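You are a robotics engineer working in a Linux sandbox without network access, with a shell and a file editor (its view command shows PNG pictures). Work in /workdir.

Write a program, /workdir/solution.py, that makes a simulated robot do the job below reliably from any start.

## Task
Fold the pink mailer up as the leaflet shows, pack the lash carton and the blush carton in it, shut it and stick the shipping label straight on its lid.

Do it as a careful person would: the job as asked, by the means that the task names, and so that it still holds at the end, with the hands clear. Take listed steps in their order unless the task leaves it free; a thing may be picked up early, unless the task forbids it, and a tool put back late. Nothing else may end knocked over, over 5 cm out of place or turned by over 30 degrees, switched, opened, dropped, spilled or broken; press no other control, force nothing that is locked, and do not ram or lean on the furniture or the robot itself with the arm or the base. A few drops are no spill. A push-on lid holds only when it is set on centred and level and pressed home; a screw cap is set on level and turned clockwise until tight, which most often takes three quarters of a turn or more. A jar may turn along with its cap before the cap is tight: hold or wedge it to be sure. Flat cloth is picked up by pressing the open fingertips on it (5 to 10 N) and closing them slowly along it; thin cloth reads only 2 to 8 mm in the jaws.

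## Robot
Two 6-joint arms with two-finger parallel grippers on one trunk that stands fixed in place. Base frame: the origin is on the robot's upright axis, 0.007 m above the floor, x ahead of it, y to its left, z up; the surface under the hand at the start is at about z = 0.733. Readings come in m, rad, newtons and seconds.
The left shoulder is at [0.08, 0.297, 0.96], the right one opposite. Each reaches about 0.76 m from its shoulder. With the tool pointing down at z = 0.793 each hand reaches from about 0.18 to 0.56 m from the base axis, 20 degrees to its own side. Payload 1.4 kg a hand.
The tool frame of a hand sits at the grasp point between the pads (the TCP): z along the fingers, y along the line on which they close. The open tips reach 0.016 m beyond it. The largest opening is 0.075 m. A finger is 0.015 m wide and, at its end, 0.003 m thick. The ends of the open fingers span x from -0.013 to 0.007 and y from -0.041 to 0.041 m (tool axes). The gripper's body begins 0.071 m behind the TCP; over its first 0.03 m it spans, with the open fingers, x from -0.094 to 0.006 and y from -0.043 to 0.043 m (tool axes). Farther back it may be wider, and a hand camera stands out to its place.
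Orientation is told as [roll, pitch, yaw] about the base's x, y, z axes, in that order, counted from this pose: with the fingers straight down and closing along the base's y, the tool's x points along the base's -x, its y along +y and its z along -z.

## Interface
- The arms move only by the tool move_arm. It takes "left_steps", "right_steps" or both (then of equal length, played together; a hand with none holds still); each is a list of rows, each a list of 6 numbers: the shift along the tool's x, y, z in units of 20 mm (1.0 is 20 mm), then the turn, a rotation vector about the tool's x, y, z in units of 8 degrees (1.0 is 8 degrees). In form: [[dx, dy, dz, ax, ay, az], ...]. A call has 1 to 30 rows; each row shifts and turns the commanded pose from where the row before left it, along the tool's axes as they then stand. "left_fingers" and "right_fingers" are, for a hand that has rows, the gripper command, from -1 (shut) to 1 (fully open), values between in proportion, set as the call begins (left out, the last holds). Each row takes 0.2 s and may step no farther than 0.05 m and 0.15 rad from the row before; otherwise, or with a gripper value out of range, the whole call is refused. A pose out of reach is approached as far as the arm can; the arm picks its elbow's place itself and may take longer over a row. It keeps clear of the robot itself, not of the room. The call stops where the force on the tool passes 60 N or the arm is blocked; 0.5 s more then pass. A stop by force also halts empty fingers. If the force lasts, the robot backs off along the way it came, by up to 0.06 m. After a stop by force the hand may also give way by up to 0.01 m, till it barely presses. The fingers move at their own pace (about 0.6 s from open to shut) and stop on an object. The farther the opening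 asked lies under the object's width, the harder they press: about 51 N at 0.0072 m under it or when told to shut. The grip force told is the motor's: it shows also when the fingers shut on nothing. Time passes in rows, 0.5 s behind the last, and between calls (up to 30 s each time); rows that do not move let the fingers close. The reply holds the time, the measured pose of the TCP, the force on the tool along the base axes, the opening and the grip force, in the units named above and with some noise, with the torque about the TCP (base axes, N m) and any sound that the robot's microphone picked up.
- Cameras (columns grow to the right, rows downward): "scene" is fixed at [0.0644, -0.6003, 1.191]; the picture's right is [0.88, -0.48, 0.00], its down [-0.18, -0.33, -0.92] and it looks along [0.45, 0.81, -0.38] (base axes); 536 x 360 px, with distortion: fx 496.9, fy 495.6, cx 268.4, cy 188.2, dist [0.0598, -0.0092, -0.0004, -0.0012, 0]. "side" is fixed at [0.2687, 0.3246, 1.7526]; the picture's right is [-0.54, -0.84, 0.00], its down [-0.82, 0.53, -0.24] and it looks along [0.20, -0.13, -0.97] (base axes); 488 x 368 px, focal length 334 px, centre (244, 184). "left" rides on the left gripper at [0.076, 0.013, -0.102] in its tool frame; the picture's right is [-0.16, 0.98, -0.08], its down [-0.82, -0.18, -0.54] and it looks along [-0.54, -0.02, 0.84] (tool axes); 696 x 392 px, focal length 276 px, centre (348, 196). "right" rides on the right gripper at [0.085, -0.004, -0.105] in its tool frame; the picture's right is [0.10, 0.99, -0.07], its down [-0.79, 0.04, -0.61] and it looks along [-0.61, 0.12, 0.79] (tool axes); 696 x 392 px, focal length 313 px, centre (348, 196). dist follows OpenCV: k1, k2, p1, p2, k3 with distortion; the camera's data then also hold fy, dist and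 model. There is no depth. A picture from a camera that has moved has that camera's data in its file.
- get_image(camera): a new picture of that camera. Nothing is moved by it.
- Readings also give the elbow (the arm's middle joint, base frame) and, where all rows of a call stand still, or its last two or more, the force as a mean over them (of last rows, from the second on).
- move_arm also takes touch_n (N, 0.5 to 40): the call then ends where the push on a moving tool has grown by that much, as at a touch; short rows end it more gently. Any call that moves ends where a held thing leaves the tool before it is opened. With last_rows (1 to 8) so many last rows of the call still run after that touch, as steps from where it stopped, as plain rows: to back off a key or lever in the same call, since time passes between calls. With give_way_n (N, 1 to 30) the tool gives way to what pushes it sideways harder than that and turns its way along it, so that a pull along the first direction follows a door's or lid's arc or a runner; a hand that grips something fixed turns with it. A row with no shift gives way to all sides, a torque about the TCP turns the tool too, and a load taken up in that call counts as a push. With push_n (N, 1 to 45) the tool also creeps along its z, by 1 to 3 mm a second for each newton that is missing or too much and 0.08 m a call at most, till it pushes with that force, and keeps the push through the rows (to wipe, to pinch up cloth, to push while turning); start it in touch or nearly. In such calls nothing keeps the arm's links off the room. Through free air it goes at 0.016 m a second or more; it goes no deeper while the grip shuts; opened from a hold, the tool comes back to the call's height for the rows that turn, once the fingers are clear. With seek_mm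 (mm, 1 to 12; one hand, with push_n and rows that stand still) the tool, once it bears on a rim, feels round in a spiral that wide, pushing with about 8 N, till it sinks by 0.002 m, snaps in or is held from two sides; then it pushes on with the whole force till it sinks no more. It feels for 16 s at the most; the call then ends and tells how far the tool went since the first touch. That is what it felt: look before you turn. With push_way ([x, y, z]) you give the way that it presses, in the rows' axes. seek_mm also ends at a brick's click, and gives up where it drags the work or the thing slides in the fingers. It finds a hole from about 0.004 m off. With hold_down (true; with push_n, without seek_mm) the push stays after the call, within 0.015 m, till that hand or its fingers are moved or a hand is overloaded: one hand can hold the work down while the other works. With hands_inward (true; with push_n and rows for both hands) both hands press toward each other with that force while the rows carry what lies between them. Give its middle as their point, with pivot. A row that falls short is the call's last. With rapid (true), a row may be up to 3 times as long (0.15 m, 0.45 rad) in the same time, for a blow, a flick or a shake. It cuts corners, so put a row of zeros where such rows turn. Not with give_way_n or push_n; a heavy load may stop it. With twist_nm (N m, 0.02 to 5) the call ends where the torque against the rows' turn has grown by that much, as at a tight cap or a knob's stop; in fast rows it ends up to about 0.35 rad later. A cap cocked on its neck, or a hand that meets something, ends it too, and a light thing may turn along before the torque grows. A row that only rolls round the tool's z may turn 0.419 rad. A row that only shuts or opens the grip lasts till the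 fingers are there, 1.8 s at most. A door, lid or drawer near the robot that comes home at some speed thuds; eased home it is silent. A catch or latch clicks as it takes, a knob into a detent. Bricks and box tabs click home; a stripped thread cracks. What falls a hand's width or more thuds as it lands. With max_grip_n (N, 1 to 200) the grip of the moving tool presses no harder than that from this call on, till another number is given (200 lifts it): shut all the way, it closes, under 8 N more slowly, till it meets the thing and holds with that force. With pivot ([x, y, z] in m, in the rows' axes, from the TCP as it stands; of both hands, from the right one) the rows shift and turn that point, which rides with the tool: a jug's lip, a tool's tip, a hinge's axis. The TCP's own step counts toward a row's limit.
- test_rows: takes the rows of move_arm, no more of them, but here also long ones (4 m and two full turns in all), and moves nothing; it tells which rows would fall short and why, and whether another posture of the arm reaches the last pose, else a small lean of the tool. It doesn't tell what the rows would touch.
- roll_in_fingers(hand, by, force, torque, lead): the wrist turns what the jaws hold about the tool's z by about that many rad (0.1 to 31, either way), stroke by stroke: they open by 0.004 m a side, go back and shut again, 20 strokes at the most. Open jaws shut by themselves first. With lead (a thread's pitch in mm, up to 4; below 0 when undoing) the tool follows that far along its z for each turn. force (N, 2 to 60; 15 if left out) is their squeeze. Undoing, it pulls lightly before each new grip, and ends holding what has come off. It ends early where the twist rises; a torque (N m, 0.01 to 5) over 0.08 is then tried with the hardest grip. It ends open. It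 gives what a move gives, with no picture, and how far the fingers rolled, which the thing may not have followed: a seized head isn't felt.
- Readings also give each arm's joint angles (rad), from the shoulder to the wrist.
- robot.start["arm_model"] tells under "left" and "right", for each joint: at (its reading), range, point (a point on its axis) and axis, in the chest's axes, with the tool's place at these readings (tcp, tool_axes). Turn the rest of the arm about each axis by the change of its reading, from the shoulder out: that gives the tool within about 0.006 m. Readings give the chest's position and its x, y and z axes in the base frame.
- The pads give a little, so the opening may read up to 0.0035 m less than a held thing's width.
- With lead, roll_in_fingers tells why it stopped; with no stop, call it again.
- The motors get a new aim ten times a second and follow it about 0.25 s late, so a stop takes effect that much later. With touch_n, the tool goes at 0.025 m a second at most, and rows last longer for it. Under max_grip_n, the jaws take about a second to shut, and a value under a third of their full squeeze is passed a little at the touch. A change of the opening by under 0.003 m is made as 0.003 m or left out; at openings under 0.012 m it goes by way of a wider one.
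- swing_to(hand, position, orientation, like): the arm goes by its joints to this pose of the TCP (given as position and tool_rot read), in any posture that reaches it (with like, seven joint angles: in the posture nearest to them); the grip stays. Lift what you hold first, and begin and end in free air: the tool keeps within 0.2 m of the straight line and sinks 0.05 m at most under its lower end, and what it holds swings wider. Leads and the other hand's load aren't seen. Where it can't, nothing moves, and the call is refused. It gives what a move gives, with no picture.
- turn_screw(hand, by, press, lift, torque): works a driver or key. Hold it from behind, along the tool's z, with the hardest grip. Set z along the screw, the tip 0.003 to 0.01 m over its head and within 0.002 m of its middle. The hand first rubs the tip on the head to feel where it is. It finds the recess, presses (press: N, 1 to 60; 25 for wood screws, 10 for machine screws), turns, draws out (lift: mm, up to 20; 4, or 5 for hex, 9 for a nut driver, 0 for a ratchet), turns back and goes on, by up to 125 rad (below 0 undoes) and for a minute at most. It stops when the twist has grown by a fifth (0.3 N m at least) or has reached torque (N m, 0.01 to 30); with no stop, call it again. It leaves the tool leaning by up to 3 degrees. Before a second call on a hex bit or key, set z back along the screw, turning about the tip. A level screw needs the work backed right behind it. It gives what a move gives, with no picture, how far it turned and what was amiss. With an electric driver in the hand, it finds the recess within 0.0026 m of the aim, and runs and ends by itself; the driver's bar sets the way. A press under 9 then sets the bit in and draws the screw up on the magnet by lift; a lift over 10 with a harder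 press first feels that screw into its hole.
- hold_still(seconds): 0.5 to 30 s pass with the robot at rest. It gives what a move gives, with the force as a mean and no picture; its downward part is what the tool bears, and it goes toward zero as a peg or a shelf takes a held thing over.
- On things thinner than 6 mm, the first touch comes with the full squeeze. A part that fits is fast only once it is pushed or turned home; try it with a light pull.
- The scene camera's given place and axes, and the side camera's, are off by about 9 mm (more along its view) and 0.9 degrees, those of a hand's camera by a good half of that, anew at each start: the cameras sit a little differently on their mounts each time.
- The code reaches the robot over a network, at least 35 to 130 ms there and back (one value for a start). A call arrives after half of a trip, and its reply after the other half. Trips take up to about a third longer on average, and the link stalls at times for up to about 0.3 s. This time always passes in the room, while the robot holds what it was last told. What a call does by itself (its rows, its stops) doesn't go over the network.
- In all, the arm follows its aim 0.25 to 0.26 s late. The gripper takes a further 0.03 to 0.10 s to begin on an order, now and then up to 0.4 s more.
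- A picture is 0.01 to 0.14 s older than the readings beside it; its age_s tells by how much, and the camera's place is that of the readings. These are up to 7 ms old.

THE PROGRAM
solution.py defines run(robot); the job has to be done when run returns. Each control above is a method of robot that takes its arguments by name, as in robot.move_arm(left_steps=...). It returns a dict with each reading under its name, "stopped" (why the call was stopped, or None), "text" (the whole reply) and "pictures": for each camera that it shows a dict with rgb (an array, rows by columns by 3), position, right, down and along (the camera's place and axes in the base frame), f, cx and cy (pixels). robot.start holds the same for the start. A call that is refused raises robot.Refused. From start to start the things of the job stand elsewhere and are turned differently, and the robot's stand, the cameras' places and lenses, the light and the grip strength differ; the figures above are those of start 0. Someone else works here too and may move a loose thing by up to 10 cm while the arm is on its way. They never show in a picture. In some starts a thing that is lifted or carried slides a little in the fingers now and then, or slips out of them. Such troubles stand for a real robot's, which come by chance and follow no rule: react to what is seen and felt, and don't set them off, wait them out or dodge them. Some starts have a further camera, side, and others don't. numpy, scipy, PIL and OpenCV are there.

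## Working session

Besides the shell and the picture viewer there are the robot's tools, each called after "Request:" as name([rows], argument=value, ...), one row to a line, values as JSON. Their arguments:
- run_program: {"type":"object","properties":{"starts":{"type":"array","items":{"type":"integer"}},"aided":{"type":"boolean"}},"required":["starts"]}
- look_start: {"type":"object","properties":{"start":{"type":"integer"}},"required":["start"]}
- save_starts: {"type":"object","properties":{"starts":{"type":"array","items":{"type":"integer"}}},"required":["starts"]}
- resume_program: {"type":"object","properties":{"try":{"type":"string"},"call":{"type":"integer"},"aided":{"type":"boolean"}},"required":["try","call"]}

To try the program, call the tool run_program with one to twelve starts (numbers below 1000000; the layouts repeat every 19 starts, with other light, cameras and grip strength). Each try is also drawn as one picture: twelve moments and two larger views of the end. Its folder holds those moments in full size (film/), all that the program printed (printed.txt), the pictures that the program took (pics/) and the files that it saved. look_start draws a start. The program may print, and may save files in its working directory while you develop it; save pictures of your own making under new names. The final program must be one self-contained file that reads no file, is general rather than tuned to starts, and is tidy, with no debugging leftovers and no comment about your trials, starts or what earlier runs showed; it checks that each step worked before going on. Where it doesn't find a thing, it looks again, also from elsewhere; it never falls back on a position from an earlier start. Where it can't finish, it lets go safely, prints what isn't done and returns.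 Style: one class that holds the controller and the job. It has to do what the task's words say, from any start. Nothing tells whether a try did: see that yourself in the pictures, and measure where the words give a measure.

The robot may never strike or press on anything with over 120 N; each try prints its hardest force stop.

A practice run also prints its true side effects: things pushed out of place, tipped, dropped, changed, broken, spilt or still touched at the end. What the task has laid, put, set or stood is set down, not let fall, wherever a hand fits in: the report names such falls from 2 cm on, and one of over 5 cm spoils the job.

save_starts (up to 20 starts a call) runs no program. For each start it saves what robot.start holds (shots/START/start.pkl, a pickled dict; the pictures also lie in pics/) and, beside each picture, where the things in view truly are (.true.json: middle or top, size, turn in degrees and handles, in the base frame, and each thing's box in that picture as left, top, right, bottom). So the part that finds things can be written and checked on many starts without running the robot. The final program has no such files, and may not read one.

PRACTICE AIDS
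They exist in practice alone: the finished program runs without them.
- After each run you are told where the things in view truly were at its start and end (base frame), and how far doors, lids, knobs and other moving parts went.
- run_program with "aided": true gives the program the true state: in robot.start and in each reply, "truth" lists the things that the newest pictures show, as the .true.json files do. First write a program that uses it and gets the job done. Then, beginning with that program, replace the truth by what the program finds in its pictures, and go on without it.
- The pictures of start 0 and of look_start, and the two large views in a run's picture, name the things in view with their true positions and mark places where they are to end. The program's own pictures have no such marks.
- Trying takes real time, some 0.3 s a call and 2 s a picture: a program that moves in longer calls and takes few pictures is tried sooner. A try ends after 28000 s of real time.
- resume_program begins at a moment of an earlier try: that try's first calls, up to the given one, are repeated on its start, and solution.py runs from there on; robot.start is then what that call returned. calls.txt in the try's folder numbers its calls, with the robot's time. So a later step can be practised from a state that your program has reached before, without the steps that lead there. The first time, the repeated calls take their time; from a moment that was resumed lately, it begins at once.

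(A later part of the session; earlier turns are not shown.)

View /workdir/runs/143_start1040/film.png

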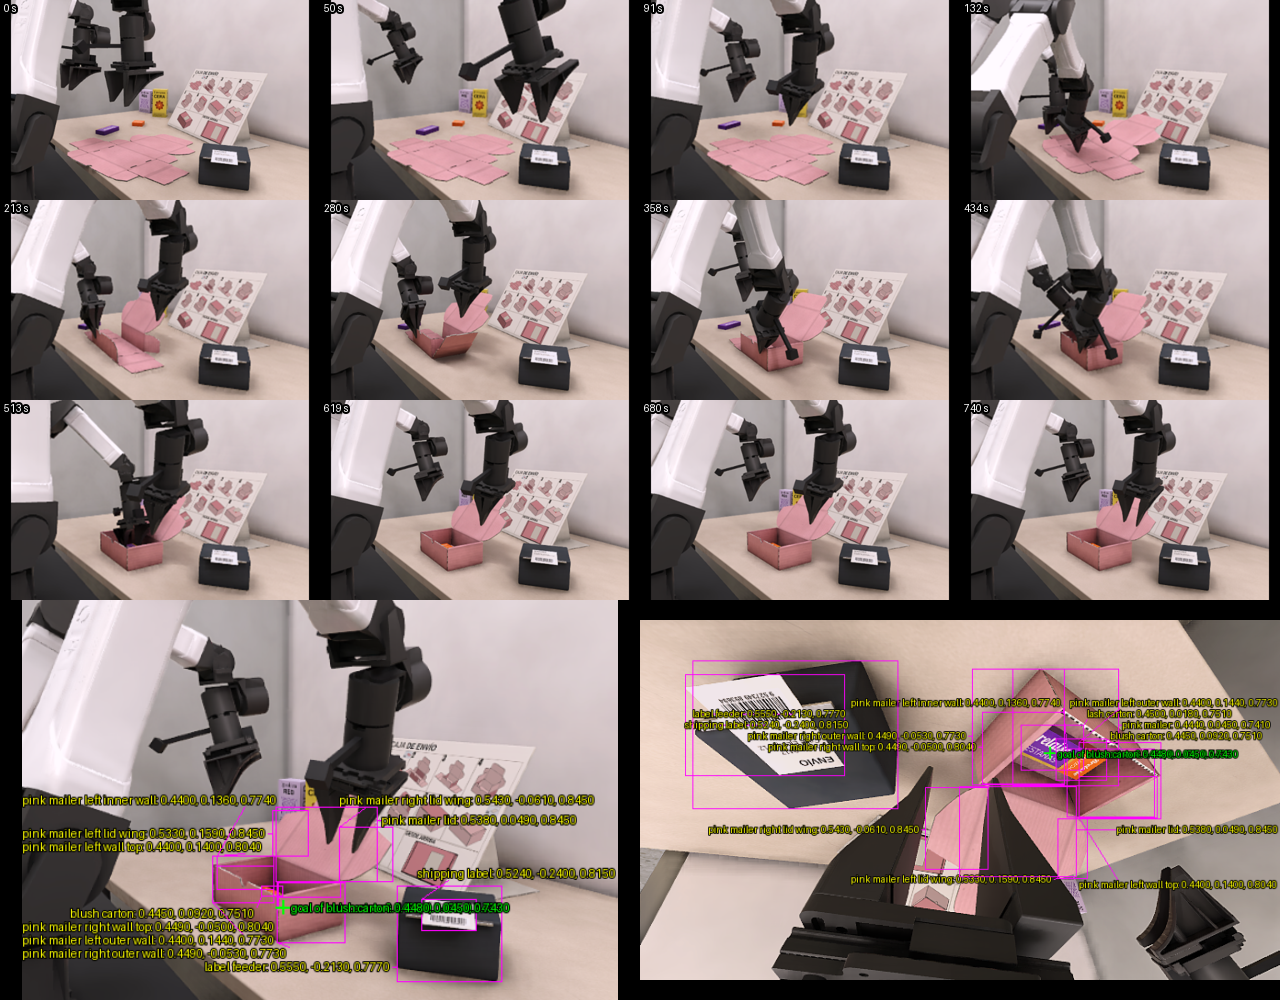

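```bash
cd /workdir && wc -l src/*.py && cat src/f_lid.py
```

```text
   451 src/a_head.py
   213 src/b_core.py
   142 src/c_calib.py
   207 src/c_see.py
   122 src/c_track.py
   141 src/d_plan.py
   384 src/e_fold.py
   131 src/f_lid.py
   157 src/f_pack.py
   103 src/g_label.py
   180 src/h_job.py
     5 src/z_run.py
  2236 total

    # ---------------------------------------------------------------- the lid

    def over_tray(self, hand):
        """A path point from which the hand can come down on the open lid."""
        return self.near(hand, (-170, 10, 220), slant(35, 10), (-1, 0, 0))

    def turn_wing(self, hand):
        """Pinches a wing, pulls the lid upright by it and bends it so that it stays half way in."""
        def point(lid, angle, back=0, pull=0):
            along = turn(1, (11 - angle / 10) * DEG) @ slant(90, -35)
            return self.near(hand, (-108, 184, CARD / 2) - back * along, along, push=(0, -pull, 0),
                             on=self.panel("left wing", lid=lid, wing=angle))

        lid, wing = self.angles["lid"], self.angles[hand + " wing"]
        self.go(hand, [self.aside(hand), point(lid, wing, 75), point(lid, wing)], 44, speed=200); status(self, "astride", hand); snap(self, "t")
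        self.grip_card(hand, "lid's wing")
        if lid < -6:
            self.go(hand, [point(lid / 2, wing, 0, 2)] + [point(14, 20, 0, 3)] * 2); status(self, "upright", hand)
        self.go(hand, [point(0, angle) for angle in (35, 60, 85, 102)]); status(self, "turned", hand); snap(self, "t f")
        self.go(hand, [point(0, 80), point(0, 60), point(0, 50, 70)], 44); status(self, "off", hand)
        self.angles["lid"] = 0

    def fold_wing(self, hand, jaws):
        """Pushes a wing on round with one finger and narrows the jaws over it and the lid; it springs back square."""
        def point(angle, push=0, gap=3, radius=39, width=66):
            frame = self.panel("left wing", lid=self.angles["lid"] + 2.5 * push * np.cos(angle * DEG), wing=angle)
            place = carry(frame, (-87.2 - radius, 172 + angle / 17, -gap))
            return self.near(hand, place, slant(42, 0), (1, 0, 0), push * frame[:3, 2], (0, width / 2, 0))

        half_round = self.near(hand, (-190, 20, 130), slant(45, 0))
        self.go(hand, [half_round, point(20, 0, 16, 80), point(40, 0, 8, 28)], 66, speed=200); status(self, "at", hand); snap(self, "t")
        self.go(hand, [point(54, 0.5, 3, 29), point(70, 3, 3, 32), point(90, 3.3, 3, 34)], speed=100); status(self, 90, hand); snap(self, "t")
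        self.go(hand, [point(115, 3.3, 3, 35), point(135, 3.3, 3, 37)], speed=100); status(self, 135, hand); snap(self, "t f")
        path = [point(angle, 0, 2, 38, width) for angle, width in [(135, 50), (145, 26)] + [(165, 14)] * 3]
        self.go(hand, path, jaws, squeeze=200); status(self, 170, hand); snap(self, "t")
        path = [path[-1], point(150, 0, 2, 34, 36), point(120, 0, 2, 34), point(80, 0, 40, 34)]
        self.go(hand, path + [half_round, self.aside(hand)], 66); status(self, "off", hand)

    def fold_tuck(self, hand):
        """Pinches the tuck flap on the upright lid and bends it so that it stays half way in."""
        def point(angle, lid, back=0):
            along = slant(90, -65)
            return self.near(hand, (-55, 258, CARD / 2) - back * along, along, (-1, 0, 0),
                             on=self.panel("tuck", lid=lid, tuck=angle))

        above = self.near(hand, (-115, carry(self.panel("lid"), (0, 270, 0))[1], 215), slant(30, 0), (-1, 0, 0))
        self.go(hand, [self.over_tray(hand), above, point(0, self.angles["lid"])], 36, speed=200); status(self, "at", hand)
        self.grip_card(hand, "tuck flap")
        self.go(hand, [point(angle, -5) for angle in (20, 45, 70, 92)]); status(self, 90, hand)
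        self.go(hand, [point(70, -3), point(45, 0)]); status(self, 45, hand)
        self.go(hand, [point(45, 0, back) for back in (0, 0, 50)], 36); status(self, "off", hand)

    def lower_lid(self):
        """Pushes the lid down with its tuck flap outside, so that it stays half shut."""
        def point(lid, up=0, press=0):
            place = carry(self.panel("tuck", lid=lid), (-10, 250, 0)) + [0, 20, up]
            return self.near("left", place, slant(35, 0), (-1, 0, 0), (0, 0, -press))

        lid = self.angles["lid"]
        self.go("left", [self.over_tray("left"), point(lid, 45)], 40, speed=200); status(self, "over", "left")
        self.go("left", [point(lid, 3)] + [point(angle, 0, 1.8) for angle in np.linspace(lid + 12, 80, 5)], speed=100); status(self, 80, "left")
        self.go("left", [point(50), point(45, 40)]); status(self, "off", "left")

    def horn(self, y, z, pitch, push=(0, 0, 0), width=60):
        """The path point at which the back of a left finger faces the tuck flap, clear of the front wall's notch."""
        return self.near("left", (48, y, z), slant(pitch, 90) + [0.6, 0, 0], (-1, 0, 0), push, (0, -width / 2, 0))

    def behind(self, x=-24, y=64.5, z=33, push=0):
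        """The path point at which the right hand backs the mailer's back wall."""
        return self.near("right", (x, y, z), slant(58, 0), push=(0, -push, 0), at=(x - 13, y, 55))

    def hook_tuck(self):
        """Bends the tuck flap in by its edge with a left finger, which ends between it and the front wall."""
        def bend(lid, tuck, pitch, force):
            """Pushes the flap's edge toward the lid's hinge; tells by how much the finger fell short."""
            edge = carry(self.panel("tuck", lid=lid, tuck=tuck), (0, 286, 0))
            push = force * unit([0, 56.5, 57] - edge)
            self.move(speed=60, left=[self.horn(edge[1] - 5.5, edge[2] - 18, pitch, push)],
                      right=[self.behind(push=0.9 * push[1])]); status(self, f"bend {tuck} {force:.1f}", "left", "right"); snap(self, "L", 1.5)
            return -self.lag("left") @ self.box[:3, 1]

        lid, tuck = self.angles["lid"], self.angles["tuck"]
        _, y, z = carry(self.panel("tuck"), (0, 286, 0))
        self.move(fingers={"left": 60, "right": 46}, speed=200,
                  left=[self.horn(y - 24, z + 25, 0)] * 2 + [self.horn(y - 22, z - 18, -8)],
                  right=[self.behind(-130, 74, 120), self.behind(-42, 74, 50), self.behind()])
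        self.settle(*SIDE); status(self, "behind", *SIDE)
        force = 0
        for *step, more in ((lid, tuck + 12, -8, 1.2), (lid / 2 + 21, 78, -6, 0.8), (41, 98, -2, 0.5),
                            (43, 112, 4, 0.3), (50, 112, 10, 0), (58, 112, 18, 0)):
            force = np.clip(force + more + 0.08 * bend(*step, force + more), 0, 4.5)
        self.move(speed=60, left=[self.horn(-43, 40, 24, (0, force, -1.5))] * 2, right=[self.behind(push=0.9 * force)])
        self.move(left=[self.horn(-47, 40, 24)], right=[self.behind()]); status(self, "hooked", *SIDE); snap(self, "L", 1.5)

    def tuck_in(self):
        """Pushes the lid down with the right fingertips, while the left finger serves as a shoehorn.

        That finger slides out flat as soon as the flap is in, for a lid that is nearly shut would clamp it.
        """
        def point(lid, up=0, press=0, draw=0):
            place = carry(self.panel("lid", lid=lid), (-54, 185, 0)) + [0, 0, up]
            return self.near("right", place, slant(45, -25), (-1, 0, 0), (0, -draw, -press))

        self.go("right", [self.behind(y=84), self.behind(-70, 80, 135), point(55, 35)], 0, speed=200); status(self, "above", *SIDE)
        self.go("right", [point(58, 3)], speed=60)
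        for press in range(6, 26, 2):
            slid = self.lag("right") @ self.box[:3, 1]
            self.go("right", [point(min(56 + press, 70), 0, press, 0.45 * press + 0.25 * min(slid, 20))], speed=60)
            if carry(invert(self.panel("lid", lid=74)), self.place_of("right"))[2] > -10:
                break
        status(self, f"in1{press}", *SIDE); snap(self, "L f", 1.2)
        horn = partial(self.horn, width=46)
        self.move(fingers={"left": 46}, speed=60, left=[horn(-55, 64, 44)], right=[point(71, 0, 6, 1)]); status(self, "turn", *SIDE)
        self.move(speed=60, left=[horn(-61, 68, 56), horn(-75, 74, 56), horn(-95, 80, 56)],
                  right=[point(73, 0, 8, -1), point(75, 0, 11, -2)]); status(self, "out", *SIDE)
        self.move(left=[self.shifted("left", (-60, -10, 30)), self.stand_by("left")], right=[point(85, 0, 8)])
        self.go("right", [point(85), point(85, 40)]); status(self, "shut", *SIDE)

    def on_top(self, hand, x, y, up, press=0):
        """The path point at which shut fingertips press on the shut lid."""
        return self.near(hand, (x, y, LID_TOP + up), slant(25, 0), (-1, 0, 0), (0, 0, -press))

    def press_lid(self):
        """Presses the lid home and holds it there until its crease has set."""
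        point = partial(self.on_top, "right", -30, -22)
        self.go("right", [point(45), point(0), point(0, 14)], 0, speed=100)
        self.wait(7); status(self, "held", "right")
        height = self.place_of("right")[2]
        self.go("right", [point(0), point(70)]); status(self, "off", "right")
        require(abs(height - LID_TOP) < 10, "the lid did not go down")
```

```bash
cd /workdir && cat src/h_job.py && cat t115.py && cat build.sh b.sh
```

```text
    # ---------------------------------------------------------------- the job, stage by stage

    def survey(self):
        """Calibrates on the blank, finds the table and the things on it, and plans where to work."""
        self.look_round(self.calibrate())
        self.find_label()
        self.plan_places(); dprint({k: v[:2, 3].round().tolist() for k, v in self.places.items()}, self.corner[:2, 3])

    def lay_out(self):
        """Moves the cartons out of the way and slides the blank to where both hands reach it."""
        self.clear_room()
        self.locate(SIDE)
        self.bring_blank()

    def raise_walls(self):
        """Creases the front and back walls so that they stay up."""
        angles = self.angles
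        if max(angles["front"], angles["back"]) < 12:
            self.bring_blank()
            self.bend_back_wall(self.places["walls"])
            self.locate(["left"], {"back": 22, "left back ear": 22})
            require(angles["back"] >= 12, "the back wall stayed flat")
        if angles["front"] < 20:
            self.raise_front_wall()
        else:
            self.take_front_wall("right", partial(self.on_front_wall, "right", max(40, angles["front"])))
        self.crease_front_wall()
        self.take_wing()
        self.crease_back_wall()
        self.leave_front_wall("right")
        self.locate(SIDE, {"front": 61, "back": 90, "lid": -32,
                           "left back ear": -41, "right back ear": -41, "left front ear": 16})
        require(angles["front"] > 40 and angles["back"] > 70, "a wall sprang back too far")

    def build_side(self, hand):
        """Folds a side's ears in, raises its outer wall, rolls the inner wall over them and locks it."""
        angles, outer, inner = self.angles, hand + " outer", hand + " inner"
        self.hold_front_wall(OTHER[hand], self.places[hand])
        self.locate([hand])
        if angles[outer] < 75:
            self.clicked = False
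            for berth, wall in product((0, 4, 8), ("back", "front")):
                if angles[f"{hand} {wall} ear"] < 68:
                    self.fold_ear(hand, wall, berth)
                    self.locate([hand], {f"{hand} {wall} ear": 85})
            require(min(angles[hand + " back ear"], angles[hand + " front ear"]) >= 62, "an ear sprang back too far")
            if angles[outer] < 28:
                if not self.rolled:
                    self.straighten_back_wall(hand)
                self.lift_side(hand)
                self.locate([hand], {outer: 44, inner: 0})
                require(angles[outer] >= 28, "the outer wall stayed down")
            self.roll_side(hand)
            self.lock_side(hand)
        for tries in range(3):
            self.locate([hand], {outer: 90, inner: 86})
            require(angles[outer] >= 75, "the inner wall did not lock")
            self.press_ridge(hand)
            if self.clicked:
                break
            require(tries < 2, "the tabs did not click home")
            self.lock_side(hand, from_above=True)
        self.leave_front_wall(OTHER[hand])
        self.locate(SIDE, {outer: 90, inner: 90})
        require(angles[outer] >= 75, "the side came open again")
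        loose = set(self.loose_creases()) | {hand + " top"}
        self.rolled.add(hand)
        angles.update(dict.fromkeys(loose - set(self.loose_creases()), 90))

    def pack(self):
        """Lays both cartons in the tray where the lid's flaps pass them."""
        self.go("right", [self.near("right", (-260, -80, 150), slant(20, 25), slant(90, -120))])
        shifts = dict.fromkeys(CARTONS, 0)
        for _ in range(12):
            self.look_into_tray()
            name = next((name for name in CARTONS if self.jut(name) > 1 + 1.5 * shifts[name]), None)
            if name is None:
                return self.locate(SIDE)
            if self.in_tray(self.cartons[name][0]):
                self.shift_carton(name)
                shifts[name] += 1
            else:
                self.bring_carton(name)
        raise RuntimeError("a carton is not in its place in the tray")

    def bend_flaps(self, hand):
        """Folds the lid's wing on a hand's side; the right hand then creases the tuck flap too."""
        angles, wing = self.angles, hand + " wing"
        self.hold_front_wall(OTHER[hand], self.places["lid"] if hand == "left" else None)
        self.locate([hand])
        if angles[wing] < 40:
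            self.turn_wing(hand)
        for least, jaws in ((83, 14), (82, 12), (80, 0)):
            if angles[wing] < least:
                self.fold_wing(hand, jaws)
                self.locate([hand], {wing: 85})
        require(angles[wing] >= 80, "the wing sprang back too far")
        if hand == "right":
            self.fold_tuck(hand)
        self.leave_front_wall(OTHER[hand])
        self.locate(SIDE, {"lid": 0, "tuck": 44} if hand == "right" else ())
        require(hand == "left" or angles["tuck"] > 25, "the tuck flap sprang back too far")

    def shut(self):
        """Lowers the lid, tucks its flap in behind the front wall and presses it home."""
        if self.angles["lid"] < 30:
            self.lower_lid()
            self.locate(SIDE, {"lid": 43, "tuck": self.angles["tuck"]})
        if self.angles["lid"] < 66:
            self.hook_tuck()
            self.tuck_in()
            self.locate(SIDE, {"lid": 88, "tuck": 90})
            require(self.angles["lid"] >= 66, "the tuck flap did not stay in")
        for _ in range(3):
            self.press_lid()
            self.angles["tuck"] = 90
            self.locate(SIDE, {"lid": 90})
            if self.angles["lid"] > 88:
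                break
        require(self.angles["lid"] > 84, "the lid is not home")

    def stick_label(self):
        """Takes the label off its feeder and sticks it on the middle of the lid."""
        if not self.label_on_lid():
            lid, rake = self.take_label()
            self.lay_label(self.line_label_up(lid, rake), rake)
        self.dab_label()
        self.locate(SIDE)
        require(self.label_on_lid(), "the label does not lie straight on the lid")

    def back_off(self):
        """Puts back what a hand carries, lets go of the mailer and takes both hands clear."""
        for hand in sorted(SIDE, key=lambda name: -self.load[name][0, 2]):
            with suppress(RuntimeError, self.robot.Refused):
                if hand in self.way_back:
                    self.go(hand, self.rise(hand, 90) + self.way_back.pop(hand), speed=100)
            with suppress(RuntimeError, self.robot.Refused):
                here = self.tip(hand)
                self.go(hand, [(here, SLACK)] * 3, min(75, self.opening(hand) + 30))
                self.go(hand, [(here @ pose((0, 0, -45)), SLACK)])
            with suppress(RuntimeError, self.robot.Refused):
                self.go(hand, self.rise(hand))
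            with suppress(RuntimeError, self.robot.Refused):
                self.go(hand, [self.stand_by(hand)])

    def stages(self):
        """The job's stages in their order, by name."""
        return {"finding the things": self.survey,
                "laying the blank out": self.lay_out,
                "raising the front and back walls": self.raise_walls,
                "folding the right side": partial(self.build_side, "right"),
                "folding the left side": partial(self.build_side, "left"),
                "packing the cartons": self.pack,
                "folding the left wing": partial(self.bend_flaps, "left"),
                "folding the right wing and the tuck flap": partial(self.bend_flaps, "right"),
                "shutting the lid": self.shut,
                "sticking the label on": self.stick_label}

    def attempt(self, name, stage):
        """Does a stage and tells whether it worked; after a trouble it backs off, looks anew and tries again."""
        for tries in range(4):
            try:
                if tries and self.places:
                    self.locate(SIDE, self.angles)
                stage()
                return True
            except (RuntimeError, self.robot.Refused) as trouble:
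                print(f"Trouble while {name}: {trouble}."); troubled(self)
                self.back_off()
        return False

    def work(self):
        """Does the whole job and prints how it ended."""
        stages = self.stages()
        for index, (name, stage) in enumerate(stages.items()):
            if not self.attempt(name, stage):
                print("Not done: " + ", ".join(list(stages)[index:]) + ".")
                return
        print("The mailer is folded, packed, shut and labelled.")
"""t115.py lid=.. k=v: left wing stage with the lid leaning far back"""
import sys,io,re,contextlib,pickle,numpy as np,multiprocessing as mp
import rep
S=rep.S; D=S.DEG
def one(o):
    b=io.StringIO(); ex=S.experiment
    def pre(j,tag):
        r=j.robot.rep; i=r.names.index('lid'); r.bias=np.zeros(len(r.names)); r.bias[i]=o['lid']*D-r.d.qpos[r.q[i]]; r.d.qpos[r.q[i]]=o['lid']*D; r.play(1); j.robot.upd(r.reply()); j.angles['lid']=o['lid']
        if 'Y' in o: j.places['lid'][1,3]=o['Y']
        ex(j,tag)
    S.experiment=pre
    with contextlib.redirect_stdout(b):
        try: R,j=rep.trial('packed',**{**dict(n=9,nokeep=1,fails=1,k=1),**o})
        except SystemExit: pass
    S.experiment=ex
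    if o.get('pic'): rep.sheet(R.film,'/workdir/v/rep.png')
    return re.sub(r' +',' ',re.sub(r'(lbe|lfe|liw|low|lwt|rbe|rfe|riw|row|rwt|bw|fw)=[-0-9]+ |R\.\S+ ','',b.getvalue()))
if __name__=='__main__':
    O=[{x.split('=')[0]:float(x.split('=')[1]) for x in a.split(',')} for a in sys.argv[1:]]
    with mp.Pool(2) as p:
        for o,t in zip(O,p.imap(one,O)):
            print(o); print('\n'.join(l[:170] for l in t.splitlines() if re.search('astride|upright|turned|TROUB|DONE',l)))
#!/bin/bash
# build.sh exp.py : dev build ; build.sh : final
cd /workdir
if [ -n "$1" ]; then cat src/[a-y]_*.py dev/devlib.py $@ > solution.py; echo "K=${K:-99}" >> solution.py; cat src/[a-y]_*.py dev/devlib.py > lib.py; else python3 strip.py > solution.py; fi
python3 -m py_compile solution.py
#!/bin/bash
# b.sh K : dev build that runs K steps
cd /workdir; K=$1 ./build.sh dev/e30.py
```

```bash
cd /workdir && cat src/b_core.py && cat dev/devlib.py dev/e30.py dev/e31.py
```

```text
class MailerJob:
    """The controller of both arms and the job that they do."""

    def __init__(self, robot):
        self.robot = robot
        self.reading = robot.start
        self.clicked = False  # whether a click has been heard since a side was begun

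        self.aim = {hand: self.read_tool(hand) for hand in SIDE}  # the tool poses last commanded
        self.goal = {hand: (self.aim[hand] @ pose(TIP), SLACK) for hand in SIDE}  # the path points behind them
        self.load = {hand: SLACK for hand in SIDE}  # each hand's own push, without what it meets the other's with
        self.errors = {hand: np.zeros(12) for hand in SIDE}  # each arm's calibration
        self.trim = {hand: np.zeros(6) for hand in SIDE}  # the joints' corrections for friction and weight
        self.adrift = set()  # the hands whose commands a stop has reset
        self.way_back = {}  # the paths on which hands put back what they carry

        pictures = robot.start["pictures"]
        self.mount = {hand: invert(self.aim[hand]) @ camera_pose(pictures[hand]) for hand in SIDE}
        self.fixed_eye = {name: camera_pose(pictures[name]) for name in pictures if name not in SIDE}
        self.colours = {}  # how the table and the card look to each camera in use
        self.unhidden = {}  # the pixels of the hands' cameras that the open fingers leave free

        self.table = 740.0  # the table's height, measured in the calibration
        self.corner = None  # the frame at the table's near left corner
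        self.middle = 0.0  # the y about which the hands look round
        self.box = pose((400, 0, self.table))  # the mailer's frame
        self.held = self.box  # that frame as it was when a hand took the front wall
        self.angles = dict.fromkeys(PANELS, 0.0)
        self.rolled = set()  # the sides that are locked
        self.labelled = False  # whether the label may cover the middle of the lid
        self.places = {}  # the mailer's frame for each stage
        self.cartons = {}  # each carton's frame and size
        self.label = None  # the label's frame on its feeder

    # ---------------------------------------------------------------- readings

    def read_tool(self, hand):
        """The tool's pose as the motors read it."""
        rot = Rotation.from_euler("xyz", self.reading[hand + "_tool_rot"]).as_matrix() @ DOWN
        return pose(1000 * np.asarray(self.reading[hand + "_position"]), rot)

    def read_joints(self, hand):
        """The arm's joint angles as the motors read them."""
        return arm_joints(hand, self.read_tool(hand))[0]

    def tool(self, hand):
        """The tool's pose, corrected for the arm's errors and for how it gives under a push."""
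        joints = self.read_joints(hand)
        if self.goal[hand][1].any():
            joints -= GIVE * (arm_joints(hand, self.aim[hand])[0] - self.trim[hand] - joints)
        return true_tool(hand, joints, self.errors[hand])

    def tip(self, hand):
        """The pose of the point midway between the fingertips."""
        return self.tool(hand) @ pose(TIP)

    def opening(self, hand):
        """How far the jaws are open."""
        return 1000 * self.reading[hand + "_gripper_width"]

    def look(self, camera):
        """A view: a new picture with its camera's corrected pose."""
        view = dict(self.robot.get_image(camera=camera)["pictures"][camera], name=camera)
        if camera in SIDE:
            view.update(joints=self.read_joints(camera), eye=self.tool(camera) @ self.mount[camera])
        else:
            view.update(eye=self.fixed_eye[camera])
        return view

    # ---------------------------------------------------------------- motion

    def motor_joints(self, hand, tip):
        """The joint readings at which the fingertips truly have this pose."""
        wanted = tip @ pose(-TIP)
        target = arm_joints(hand, wanted)[0]
        joints = target
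        for _ in range(2):
            joints = joints + target - arm_joints(hand, true_tool(hand, joints, self.errors[hand]))[0]
        return joints

    def command(self, hand, tip, push):
        """The tool pose to ask for, so that the soft arm has its fingertips at tip while they push with push."""
        possible = within_reach(hand, tip, self.read_joints(hand))
        gap = invert(tip) @ possible
        if np.linalg.norm(gap[:3, 3]) > 10 or np.linalg.norm(to_rotvec(gap[:3, :3])) > 0.5:
            raise RuntimeError(f"the {hand} hand can't reach {tip[:3, 3].round()}")
        bent(self, hand, gap)
        joints = self.motor_joints(hand, possible)
        frames = arm_frames(hand, joints)
        strain = joint_torques(frames, tip[:3, 3], *push) * (1 + GIVE) / STIFFNESS
        lead = np.linalg.norm((arm_frames(hand, joints + strain)[6] - frames[6])[:3, 3])
        joints += self.trim[hand] + strain * MOST_LEAD / max(lead, MOST_LEAD)
        frames = arm_frames(hand, np.clip(joints, LOW + 0.04, HIGH - 0.04))
        for _ in range(2):
            frames[6] = pose((max(0, 3 - body_gap(frames)), 0, 0)) @ frames[6]
        return frames[6]

    def braced(self, hand, tip, push):
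        """The path point at which a hand that holds the mailer down meets the other hand's sideways push."""
        here, force = self.goal[hand][0], -0.8 * push[0] * [1, 1, 0]
        twist = np.cross((tip - here)[:3, 3], force) * [0, 0, self.opening(hand) > 1]
        return here, self.load[hand] + [force, twist]

    def move(self, fingers=None, speed=150, squeeze=None, **paths):
        """Takes the hands together through lists of (fingertip pose, push), at most at speed in mm/s.

        A hand that has no list and holds the mailer down pushes back against the other.
        """
        self.load.update({hand: path[-1][1] for hand, path in paths.items()})
        for hand in set(SIDE) - set(paths):
            if self.load[hand][0, 2] < 0.1 - HOLD and self.goal[hand][0][2, 3] < self.table + 60:
                paths[hand] = [self.braced(hand, *point) for point in paths[OTHER[hand]]]
        stops = {hand: [] for hand in paths}
        for index in range(max(map(len, paths.values()))):
            goals = {hand: path[min(index, len(path) - 1)] for hand, path in paths.items()}
            count = 1
            for hand, (tip, push) in goals.items():
                step = invert(self.goal[hand][0]) @ tip
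                count = max(count, np.linalg.norm(step[:3, 3]) / (0.2 * speed),
                            np.linalg.norm(to_rotvec(step[:3, :3])) / 0.125,
                            np.linalg.norm(push[0] - self.goal[hand][1][0]) / 6)
            count = int(np.ceil(count))
            for hand, (tip, push) in goals.items():
                start, load = self.goal[hand]
                stops[hand] += [self.command(hand, on_the_way(hand, start, tip, share), load + (push - load) * share)
                                for share in np.arange(1, count + 1) / count]
                self.goal[hand] = (tip, push)
        options = {hand + "_fingers": width / 37.5 - 1 for hand, width in (fingers or {}).items()}
        self.send(stops, options if squeeze is None else dict(options, max_grip_n=squeeze))

    def go(self, hand, path, width=None, **options):
        """Takes one hand through path points, its jaws going to a width as it sets out."""
        self.move(fingers=None if width is None else {hand: width}, **options, **{hand: path})

    def send(self, stops, options):
        """Turns commanded tool poses into rows and plays them; a call that ends as the jaws' load gives way goes on."""
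        rows, served = {hand: [] for hand in stops}, []
        for index, aims in enumerate(zip(*stops.values())):
            steps = [invert(self.aim[hand]) @ aim for hand, aim in zip(stops, aims)]
            count = int(max(max(np.linalg.norm(s[:3, 3]) / 48, np.linalg.norm(to_rotvec(s[:3, :3])) / 0.147)
                            for s in steps)) + 1
            served += [index] * count
            for hand, aim, step in zip(stops, aims, steps):
                spin = to_rotvec(step[:3, :3]) / count
                rows[hand] += [np.r_[from_rotvec(-i * spin) @ step[:3, 3] / count / 20, spin / (8 * DEG)].tolist()
                               for i in range(count)]
                self.aim[hand] = aim
        for first in range(0, len(served), 30):
            self.note(self.robot.move_arm(**{h + "_steps": r[first:first + 30] for h, r in rows.items()}, **options))
            row = self.harmless_end({hand: steps[first:] for hand, steps in rows.items()})
            if row is not None:
                return self.send({hand: aims[served[first + row]:] for hand, aims in stops.items()}, options)
            self.check_call()

    def harmless_end(self, rows):
        """The index of the row at which the last call ended early although it may go on, or None.

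        That is so where the jaws' load gave way, and where a hand that stands still has been twisted by the work.
        """
        slip = re.search(r"row (\d+).*left the tool", self.reading["stopped"] or "")
        twist = re.search(r"(\w+) hand out of reach.*row (\d+):.*posture; short by 0.0 m", self.reading["text"])
        if twist and not np.any(np.round(rows[twist[1]][int(twist[2]) - 1], 3)):
            self.aim[twist[1]], self.adrift = self.read_tool(twist[1]), set(SIDE)
            return int(twist[2]) - 1
        return int(slip[1]) - 1 if slip else None

    def wait(self, seconds):
        """Lets time pass while the hands keep their places and pushes."""
        self.note(self.robot.hold_still(seconds=seconds))
        self.check_call()

    def check_call(self):
        """Raises an error if the last call was stopped or fell short; the hands' goals are then where they are."""
        stopped = self.reading["stopped"]
        hands = [hand for hand in SIDE if stopped or hand + " hand out of reach" in self.reading["text"]]
        for hand in hands:
            self.aim[hand], self.adrift = self.read_tool(hand), set(SIDE)
            self.goal[hand], self.trim[hand], self.load[hand] = (self.tip(hand), SLACK), np.zeros(6), SLACK
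        require(not hands, stopped or "a place was out of reach")

    def travel(self, width, points):
        """Takes empty hands to path points in free air, where they drop their corrections and get back in step."""
        self.trim.update({hand: np.zeros(6) for hand in points})
        self.move(fingers=dict.fromkeys(points, width), speed=220, **{hand: [point] for hand, point in points.items()})
        for hand in self.adrift & set(points):
            self.anchor(hand)

    def anchor(self, hand):
        """In free air, brings the arm's own command back in step with the aim; a stop leaves them apart."""
        place, rot = self.aim[hand][:3, 3] / 1000, Rotation.from_matrix(self.aim[hand][:3, :3] @ DOWN).as_euler("xyz")
        with suppress(self.robot.Refused):
            self.note(self.robot.swing_to(hand=hand, position=place.tolist(), orientation=rot.tolist(),
                                          like=list(self.reading[hand + "_joint angles"])))
            self.adrift.remove(hand)

    def note(self, reply):
        """Takes in a call's reply; a stop has set both arms' commands to where they stood."""
        self.reading = reply
        self.clicked |= "click" in reply["text"]
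        if reply["stopped"]:
            self.aim, self.adrift = {hand: self.read_tool(hand) for hand in SIDE}, set(SIDE)

    def settle(self, *hands, within=1.0):
        """In free air, corrects the commands for what friction and weight keep the hands from their goals."""
        for _ in range(3):
            off = [h for h in hands if np.linalg.norm(self.tip(h)[:3, 3] - self.goal[h][0][:3, 3]) > within]
            if not off:
                break
            for hand in off:
                miss = self.motor_joints(hand, self.goal[hand][0]) - self.read_joints(hand)
                self.trim[hand] = np.clip(self.trim[hand] + 0.8 * miss, -0.04, 0.04)
            self.move(**{hand: [self.goal[hand]] for hand in off})

FAILS=5

# ======================= development only =======================
import pickle, time, os, sys, traceback
np.set_printoptions(precision=1,suppress=True,linewidth=220)
_f=None; _p=print
def dprint(*a,**k):
    global _f
    if not os.path.basename(os.getcwd())[:3].isdigit(): return _p(*a,**k)
    if _f is None: _f=open('out.txt','w')
    _p(*a,**k,file=_f,flush=True)
class Rec:
    def __init__(s,robot):
        s.rep=None; s.opt={}; s.r=robot; s.start=robot.start; s.Refused=robot.Refused; s.log=[('start',{},robot.start,None)]; s.job=None; s.n=0; s.T={}; s.upd(robot.start)
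    def upd(s,r):
        s.fresh={t['name']:t for t in r.get('truth') or []}; s.T.update(s.fresh)
    def __getattr__(s,name):
        def f(**k):
            r=getattr(s.r,name)(**k); s.n+=1; s.upd(r); q=dict(r); q['n']=s.n
            if q.get('pictures') and not s.rep: q['pictures']={c:{**p,'rgb':cv2.imencode('.png',p['rgb'])[1]} for c,p in q['pictures'].items()}
            s.log.append((name,k,q,pickle.dumps({a:getattr(s.job,a,None) for a in('aim','goal','box','angles','trim','load','held','rolled','cartons','label','way_back','adrift')}) if s.job else None))
            e=[l for l in r['text'].split('\n') if l and not l.startswith(('left_','right_','chest','time','taken','stops so')) and 'joints allow' not in l]
            if e and name!='test_rows': dprint('   !',s.n,r.get('time'),e)
            return r
        return f
    def save(s): pickle.dump(s.log,open('log.pkl','wb'))
TRUE_NAME={k:'pink mailer '+{'front':'front wall','back':'back wall','tuck':'tuck flap'}.get(k,k).replace('outer','outer wall').replace('inner','inner wall').replace('top','wall top').replace('wing','lid wing') for k in PANELS if k!='floor'}
def true_angles(T): return {k:T[n]['now'] for k,n in TRUE_NAME.items() if n in T}
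BENT={}
def bent(j,h,g):
    a=np.linalg.norm(to_rotvec(g[:3,:3]))/DEG
    if a>2: BENT[h[0]]=max(BENT.get(h[0],0),round(a))
def snap(j,*a,**k):
    if j.robot.rep: j.robot.rep.snap(*a,**k)
def short(n): return ''.join(w[0] for w in n.split()[2:])
def true_box(T):
    m=T['pink mailer']; y=m['yaw']*DEG
    for n in('outer wall',):
        a,b=T.get('pink mailer right '+n),T.get('pink mailer left '+n)
        if a and b and 'pivot' in a: d=np.array(a['pivot'])-b['pivot']; y=np.arctan2(d[1],d[0])
    return level_pose(*(np.array(m['centre'])*1e3-[0,0,1.35]),y)
def status(j,tag='',*hands):
    R=j.robot; s=f'[{R.n} {j.reading["time"]}] {tag}'
    if not R.rep and len(hands)==2 and str(tag).startswith(('bend 98','hooked','in1','in2','turn','out','shut')) and tag!='turned' and j.angles['lid']<80: R.get_image(camera='left'); R.get_image(camera='scene')
    for h in hands: s+=f' {h[0]}{(j.box[:3,:3].T@(j.tip(h)-j.goal[h][0])[:3,3]).round()+0} F{(j.box[:3,:3].T@np.array(j.reading[h+"_wrist_force"])).round()} w{j.opening(h):.1f}'
    if 'pink mailer' in R.fresh and j.box is not None:
        d=invert(j.box)@getattr(j,'gauge',BASE)@true_box(R.fresh); s+=f' box{d[:3,3].round()} {yaw_of(d)/DEG:.0f}'+(f' tilt{R.fresh["pink mailer"]["tilt"]}' if R.fresh["pink mailer"]["tilt"] else '')
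    s+=' '+' '.join(f"{short(n)}={t['now']:.0f}" for n,t in sorted(R.fresh.items()) if 'now' in t and abs(t['now'])>2.5)
    if BENT: s+=f' BENT{BENT}'; BENT.clear()
    if R.rep: s+=' | '+' '.join(f'{k}:{f:.0f}'.replace(' ','_') for k,f in R.rep.touch.items() if f>.3); R.rep.touch={}
    dprint(s.replace('.  ',' ').replace('. ',' ').replace('.]',']').replace('  ',' '))
def keep(j,tag):
    d={k:v for k,v in j.__dict__.items() if k not in('robot',)}; d['reading']={k:v for k,v in d['reading'].items() if k!='pictures'}
    if j.robot.rep: return j.robot.opt.get('nokeep') or pickle.dump((j.robot.rep.state(),d),open(f'/workdir/st/{tag}.pkl','wb'))
    pickle.dump((j.robot.n,tag,d),open(f'state_{j.robot.n}_{tag}.pkl','wb')); dprint('== state',j.robot.n,tag)
def make_job(robot):
    """fresh job, or the kept state that matches a resumed moment"""
    import glob
    R=Rec(robot)
    if robot.start.get('time',1)==0: j=MailerJob(R); R.job=j; return j,None
    st=robot.start; late=st['text'].startswith('taken')
    if late: st=robot.hold_still(seconds=.5)
    for f in sorted(glob.glob('/workdir/runs/*/state_*.pkl'),reverse=True):
        n,tag,d=pickle.load(open(f,'rb')); r=d['reading']
        if f.split('/')[-2].split('_')[1]==os.getcwd().split('_')[-1] and abs(r['time']-st['time'])<.25+3*late and all(np.abs(np.array(r[k])-st[k]).max()<.003 for k in('left_position','right_position')):
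            j=MailerJob.__new__(MailerJob); j.__dict__.update(d); upgrade(j); j.robot=R; j.reading=st; R.job=j; R.n=n; dprint('resumed',f); return j,tag
    raise Exception('no state '+str({k:v for k,v in st.items() if k in ('time','left_position','right_position')}))
def rpy(r,p,y): return Rotation.from_euler('xyz',[r,p,y],degrees=True).as_matrix()@DOWN
def run(robot):
    j,tag=make_job(robot)
    try: experiment(j,tag)
    except Exception: dprint(' <'.join(f'{f.name}:{f.lineno}' for f in traceback.extract_tb(sys.exc_info()[2])[:0:-1]),repr(sys.exc_info()[1])[:150])
    finally: j.robot.save()
def replay(run):
    """job (from the run's or its parent's kept state) and its views"""
    import glob
    L=pickle.load(open(run+'/log.pkl','rb')); fs=sorted(glob.glob(run+'/state_*.pkl'),key=lambda f:int(f.split('state_')[1].split('_')[0]))
    first=open(run+'/out.txt').readline()
    if first.startswith('resumed'): fs=[first.split()[1]]
    j=MailerJob.__new__(MailerJob); j.__dict__.update(pickle.load(open(fs[0],'rb'))[2]); V=[]; T={}
    for name,k,r,st in L:
        if 'left_position' in r: j.reading=r
        if st: j.__dict__.update(pickle.loads(st))
        fresh={t['name']:t for t in r.get('truth') or []}; T={**T,**fresh}
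        if name=='get_image':
            c=k['camera']; v=dict(r['pictures'][c],name=c,n=r['n'],T=T,fresh=fresh,reading=j.reading,box=j.box,angles=getattr(j,'angles',None)); v['rgb']=cv2.imdecode(v['rgb'],1)
            if c in SIDE: v.update(joints=j.read_joints(c),eye=j.tool(c)@j.mount[c])
            else: v['eye']=j.fixed_eye[c]
            V.append(v)
    return j,V,L
def dirn(lean,az): return np.array([np.sin(lean*DEG)*np.cos(az*DEG),np.sin(lean*DEG)*np.sin(az*DEG),-np.cos(lean*DEG)])
def upgrade(j):
    j.__dict__.setdefault('adrift',set()); j.__dict__.setdefault('clicked',False); j.__dict__.setdefault('held',j.box)
    if not hasattr(j,'load'): j.load={h:SLACK for h in SIDE}; j.goal={h:(g[0],SLACK) for h,g in j.goal.items()}
def contacts(j):
    import mujoco
    r=j.robot.rep; f=np.zeros(6); o=[]
    for i in range(r.d.ncon):
        mujoco.mj_contactForce(r.m,r.d,i,f); a,b=sorted(r.gn[x] for x in r.d.contact.geom[i])
        if f[0]>.2 and (a[1]!='.' or 1): o.append(f'{a}/{b}{carry(invert(j.box),r.d.contact.pos[i]*1e3).round()}{j.box[:3,:3].T@r.d.contact.frame[i].reshape(3,3).T@f[:3]}')
    dprint('      ',*o)
OPT={}
def O(k,v): return OPT.get(k,v)
def moments(j):
    r=j.robot.rep; d=r.d; m=r.m
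    dprint({k:(round(d.qfrc_passive[m.jnt_dofadr[r.j[i]]],2),round(d.qpos[r.q[i]]/DEG),round(r.peak[i]/DEG)) for i,k in enumerate(r.names) if k in('back','lid','front','left wing')})
    for i,h in enumerate(SIDE): dprint(h,j.read_joints(h)/DEG,np.round(d.actuator_force[8*i:8*i+6]*10),j.trim[h]/DEG)
def gauge(j):
    if not hasattr(j,'gauge'): j.gauge=j.box@invert(true_box(j.robot.T))
    return j.gauge
def seen(j,doubt,names):
    R=j.robot; nm=lambda k:''.join(w[0] for w in k.split())
    if 'pink mailer' not in R.T: return dprint(f'[{R.n} {j.reading["time"]}] seen {100*doubt:.0f}% {j.box[:2,3].round()} {yaw_of(j.box)/DEG+90:.0f}',*[f'{nm(k)}={j.angles[k]:.0f}' for k in names])
    A=true_angles(R.T); gauge(j); R.fresh=R.T
    status(j,f'seen {100*doubt:.0f}% '+' '.join(f'{nm(k)}{j.angles[k]-A.get(k,0):+.0f}' for k in names if abs(j.angles[k]-A.get(k,0))>3.5))
def troubled(j):
    dprint('TROUBLE',' <'.join(f'{f.name}:{f.lineno}' for f in traceback.extract_tb(sys.exc_info()[2])[:0:-1] if f.name not in('require','send','move')),str(sys.exc_info()[1])[:150])
    j.robot.fails=j.robot.__dict__.get('fails',0)+1
    if j.robot.fails>=O('fails',FAILS): raise Exception('too many')
def true_pose(j,n):
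    t=j.robot.T[n]; return gauge(j)@level_pose(*np.array(t['centre'])*1e3,t['yaw']*DEG)
def cartons(j,rel=True):
    if 'pink mailer' not in j.robot.T: return
    for n in('lash carton','blush carton','shipping label'):
        F=(invert(gauge(j)@true_box(j.robot.T)) if rel else BASE)@true_pose(j,n); dprint('   ',n.split()[0],F[:3,3].round(),round(yaw_of(F)/DEG),j.robot.T[n]['tilt'],end='')
    dprint()
CORNER={1:(257,559,4),2:(385,634,-12),3:(213,540,9),6:(375,487,-11),8:(197,513,14),12:(463,549,-15),17:(404,635,-11),18:(397,494,-10)}
def fake(j):
    rng=np.random.default_rng(int(j.robot.opt.get('seed',0))); nz=O('noise',0)
    def fc(self,n):
        F=true_pose(self,n+' carton'); F[2,3]=self.table; self.look_from(left=self.pointing('left',F[:3,3],95)); self.cartons[n]=F,np.array(self.robot.T[n+' carton']['size'][:2])*1e3; return self.cartons[n]
    def mc(self,view,n):
        F=true_pose(self,n+' carton'); F[2,3]=self.table+CARD; return F if self.in_tray(F) else None
    def fm(self,views,names,widely=False):
        self.look('scene'); self.box=gauge(self)@true_box(self.robot.T)@level_pose(*rng.normal(0,1.7*nz,2),0,rng.normal(0,1.3*nz)*DEG); self.box[2,3]=self.table; A=true_angles(self.robot.T)
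        if max(abs(A[k]-self.angles[k]) for k in self.loose_creases() if k not in names or k=='tuck')>40: names=self.loose_creases()
        self.angles.update({k:A[k]+rng.normal(0,3*nz) for k in names})
        for h in SIDE:
            if h+' inner' in names: self.angles[h+' top']=self.angles[h+' inner']=(A[h+' top']+A[h+' inner'])/2
        return 0.
    M=MailerJob; M.find_carton=fc; M.carton_in_tray=mc; M.fit_mailer=fm; M.evidence=lambda s,v:v; M.find_label=lambda s:s.look_from(right=s.pointing('right',s.label[:3,3],80))
    j.colours={}
    if j.corner is None:
        j.label=true_pose(j,'shipping label'); j.middle=np.clip(j.box[1,3],-100,100); x,y,a=CORNER.get(int(j.robot.opt.get('n',9)),(200,680,0)); j.corner=level_pose(x,y,j.table,a*DEG)
        for n in CARTONS: F=true_pose(j,n+' carton'); F[2,3]=j.table; j.cartons[n]=F,np.array(j.robot.T[n+' carton']['size'][:2])*1e3
        j.plan_places()
TAGS='cal placed walls rside lside packed wing1 tuck shut label'.split()
def experiment(j,tag):
    if j.robot.rep: fake(j); tag=tag or 'cal'
    todo=list(zip(TAGS,j.stages().items()))[:9 if j.robot.rep else 10]
    for t,(name,f) in todo[TAGS.index(tag)+1 if tag else 0:][:int(j.robot.opt.get('k',K))]:
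        if not j.attempt(name,f): return dprint('FAILED',t)
        if 'pink mailer' in j.robot.T: gauge(j)
        keep(j,t)
    dprint('DONE',t)
LOWB=[]
def wv(j,tag):
    T=j.robot.fresh; w=T.get('pink mailer front wall'); A=true_angles(T)
    if not w: return dprint(tag,'no wall')
    G=j.gauge; p=carry(G,np.array(w['pivot'])*1e3); c=carry(G,np.array(w['centre'])*1e3); x=G[:3,:3]@w['axis']; x*=np.sign(x@j.box[:3,0]); z=c-p; z=unit(z-x*(z@x)); W=pose(c-z*((c-p)@z),np.c_[x,np.cross(z,x),z])
    Lf=invert(W)@j.tip('left'); o=j.opening('left')/2; y=Lf[:3,1]*np.sign(Lf[1,1]); B=invert(j.box)@W; lag=lambda h:(j.box[:3,:3].T@j.lag(h)).round()+0
    s=f"{tag:7} horn{(Lf[:3,3]+o*y).round()} low{(Lf[:3,3]-o*y).round()} p{np.arctan2(Lf[1,2],-Lf[2,2])/DEG:.0f} l={A.get('lid',0):.0f} tf={A.get('tuck',0):.0f} fw={A['front']:.0f} foot{(B[:3,3]-[0,-56.5,1.35]).round()+0} yaw{yaw_of(B)/DEG:.0f} lag{lag('left')} r{lag('right')}"
    s=re.sub(r'\[ +','[',re.sub(r'\.? +',' ',s)).replace('.]',']'); dprint(s)
def top(j,lid,up=0,press=0,draw=0,r=62,x=42):
    return j.near("right", carry(j.panel("lid", lid=lid), (-x, 119.4+r, 0)) + [0, 0, up], slant(45, -10), (-1, 0, 0), (0, -draw, -press))
def press_in(j,zok=92):
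    j.robot.get_image(camera='scene'); wv(j,'hooked')
    j.go("right", [j.behind(y=84), j.behind(-70, 80, 135), top(j,55, 35)], 0, speed=200)
    j.go("right", [top(j,58, 3)], speed=60)
    for lid in range(62, 82, 2):
        press = lid - 56
        j.go("right", [top(j,lid, 0, press, press * (76 - lid) / 30)], speed=60)
        if j.place_of("right")[2] < zok: break
    wv(j,f'in{press}')
def rehook(j,X=20):
    horn=lambda y,z,pitch,push=(0,0,0): j.near("left", (X, y, z), slant(pitch, 90) + [0.6, 0, 0], (-1, 0, 0), push, (0, -30, 0))
    j.move(speed=60,left=[horn(-43,45,20,(0,3,0)),horn(-50,75,4,(0,2,0)),horn(-100,100,0),horn(-130,130,0)],right=[j.behind(-12,push=3),j.behind(-12,push=2),j.behind(-12),j.behind(-12,y=84),j.behind(-130,80,120)])
    j.locate(SIDE,{'lid':45,'tuck':62})
    j.hook_tuck()
def experiment(j,tag):
    global status
    rehook(j)
    old=status
    status=lambda j,tag,*a:wv(j,str(tag))
    j.robot.get_image(camera='scene'); wv(j,'hooked')
    j.tuck_in()
    j.locate(SIDE, {"lid": 88, "tuck": 90}); j.press_lid(); j.locate(SIDE,{'lid':90}); wv(j,'end')
```

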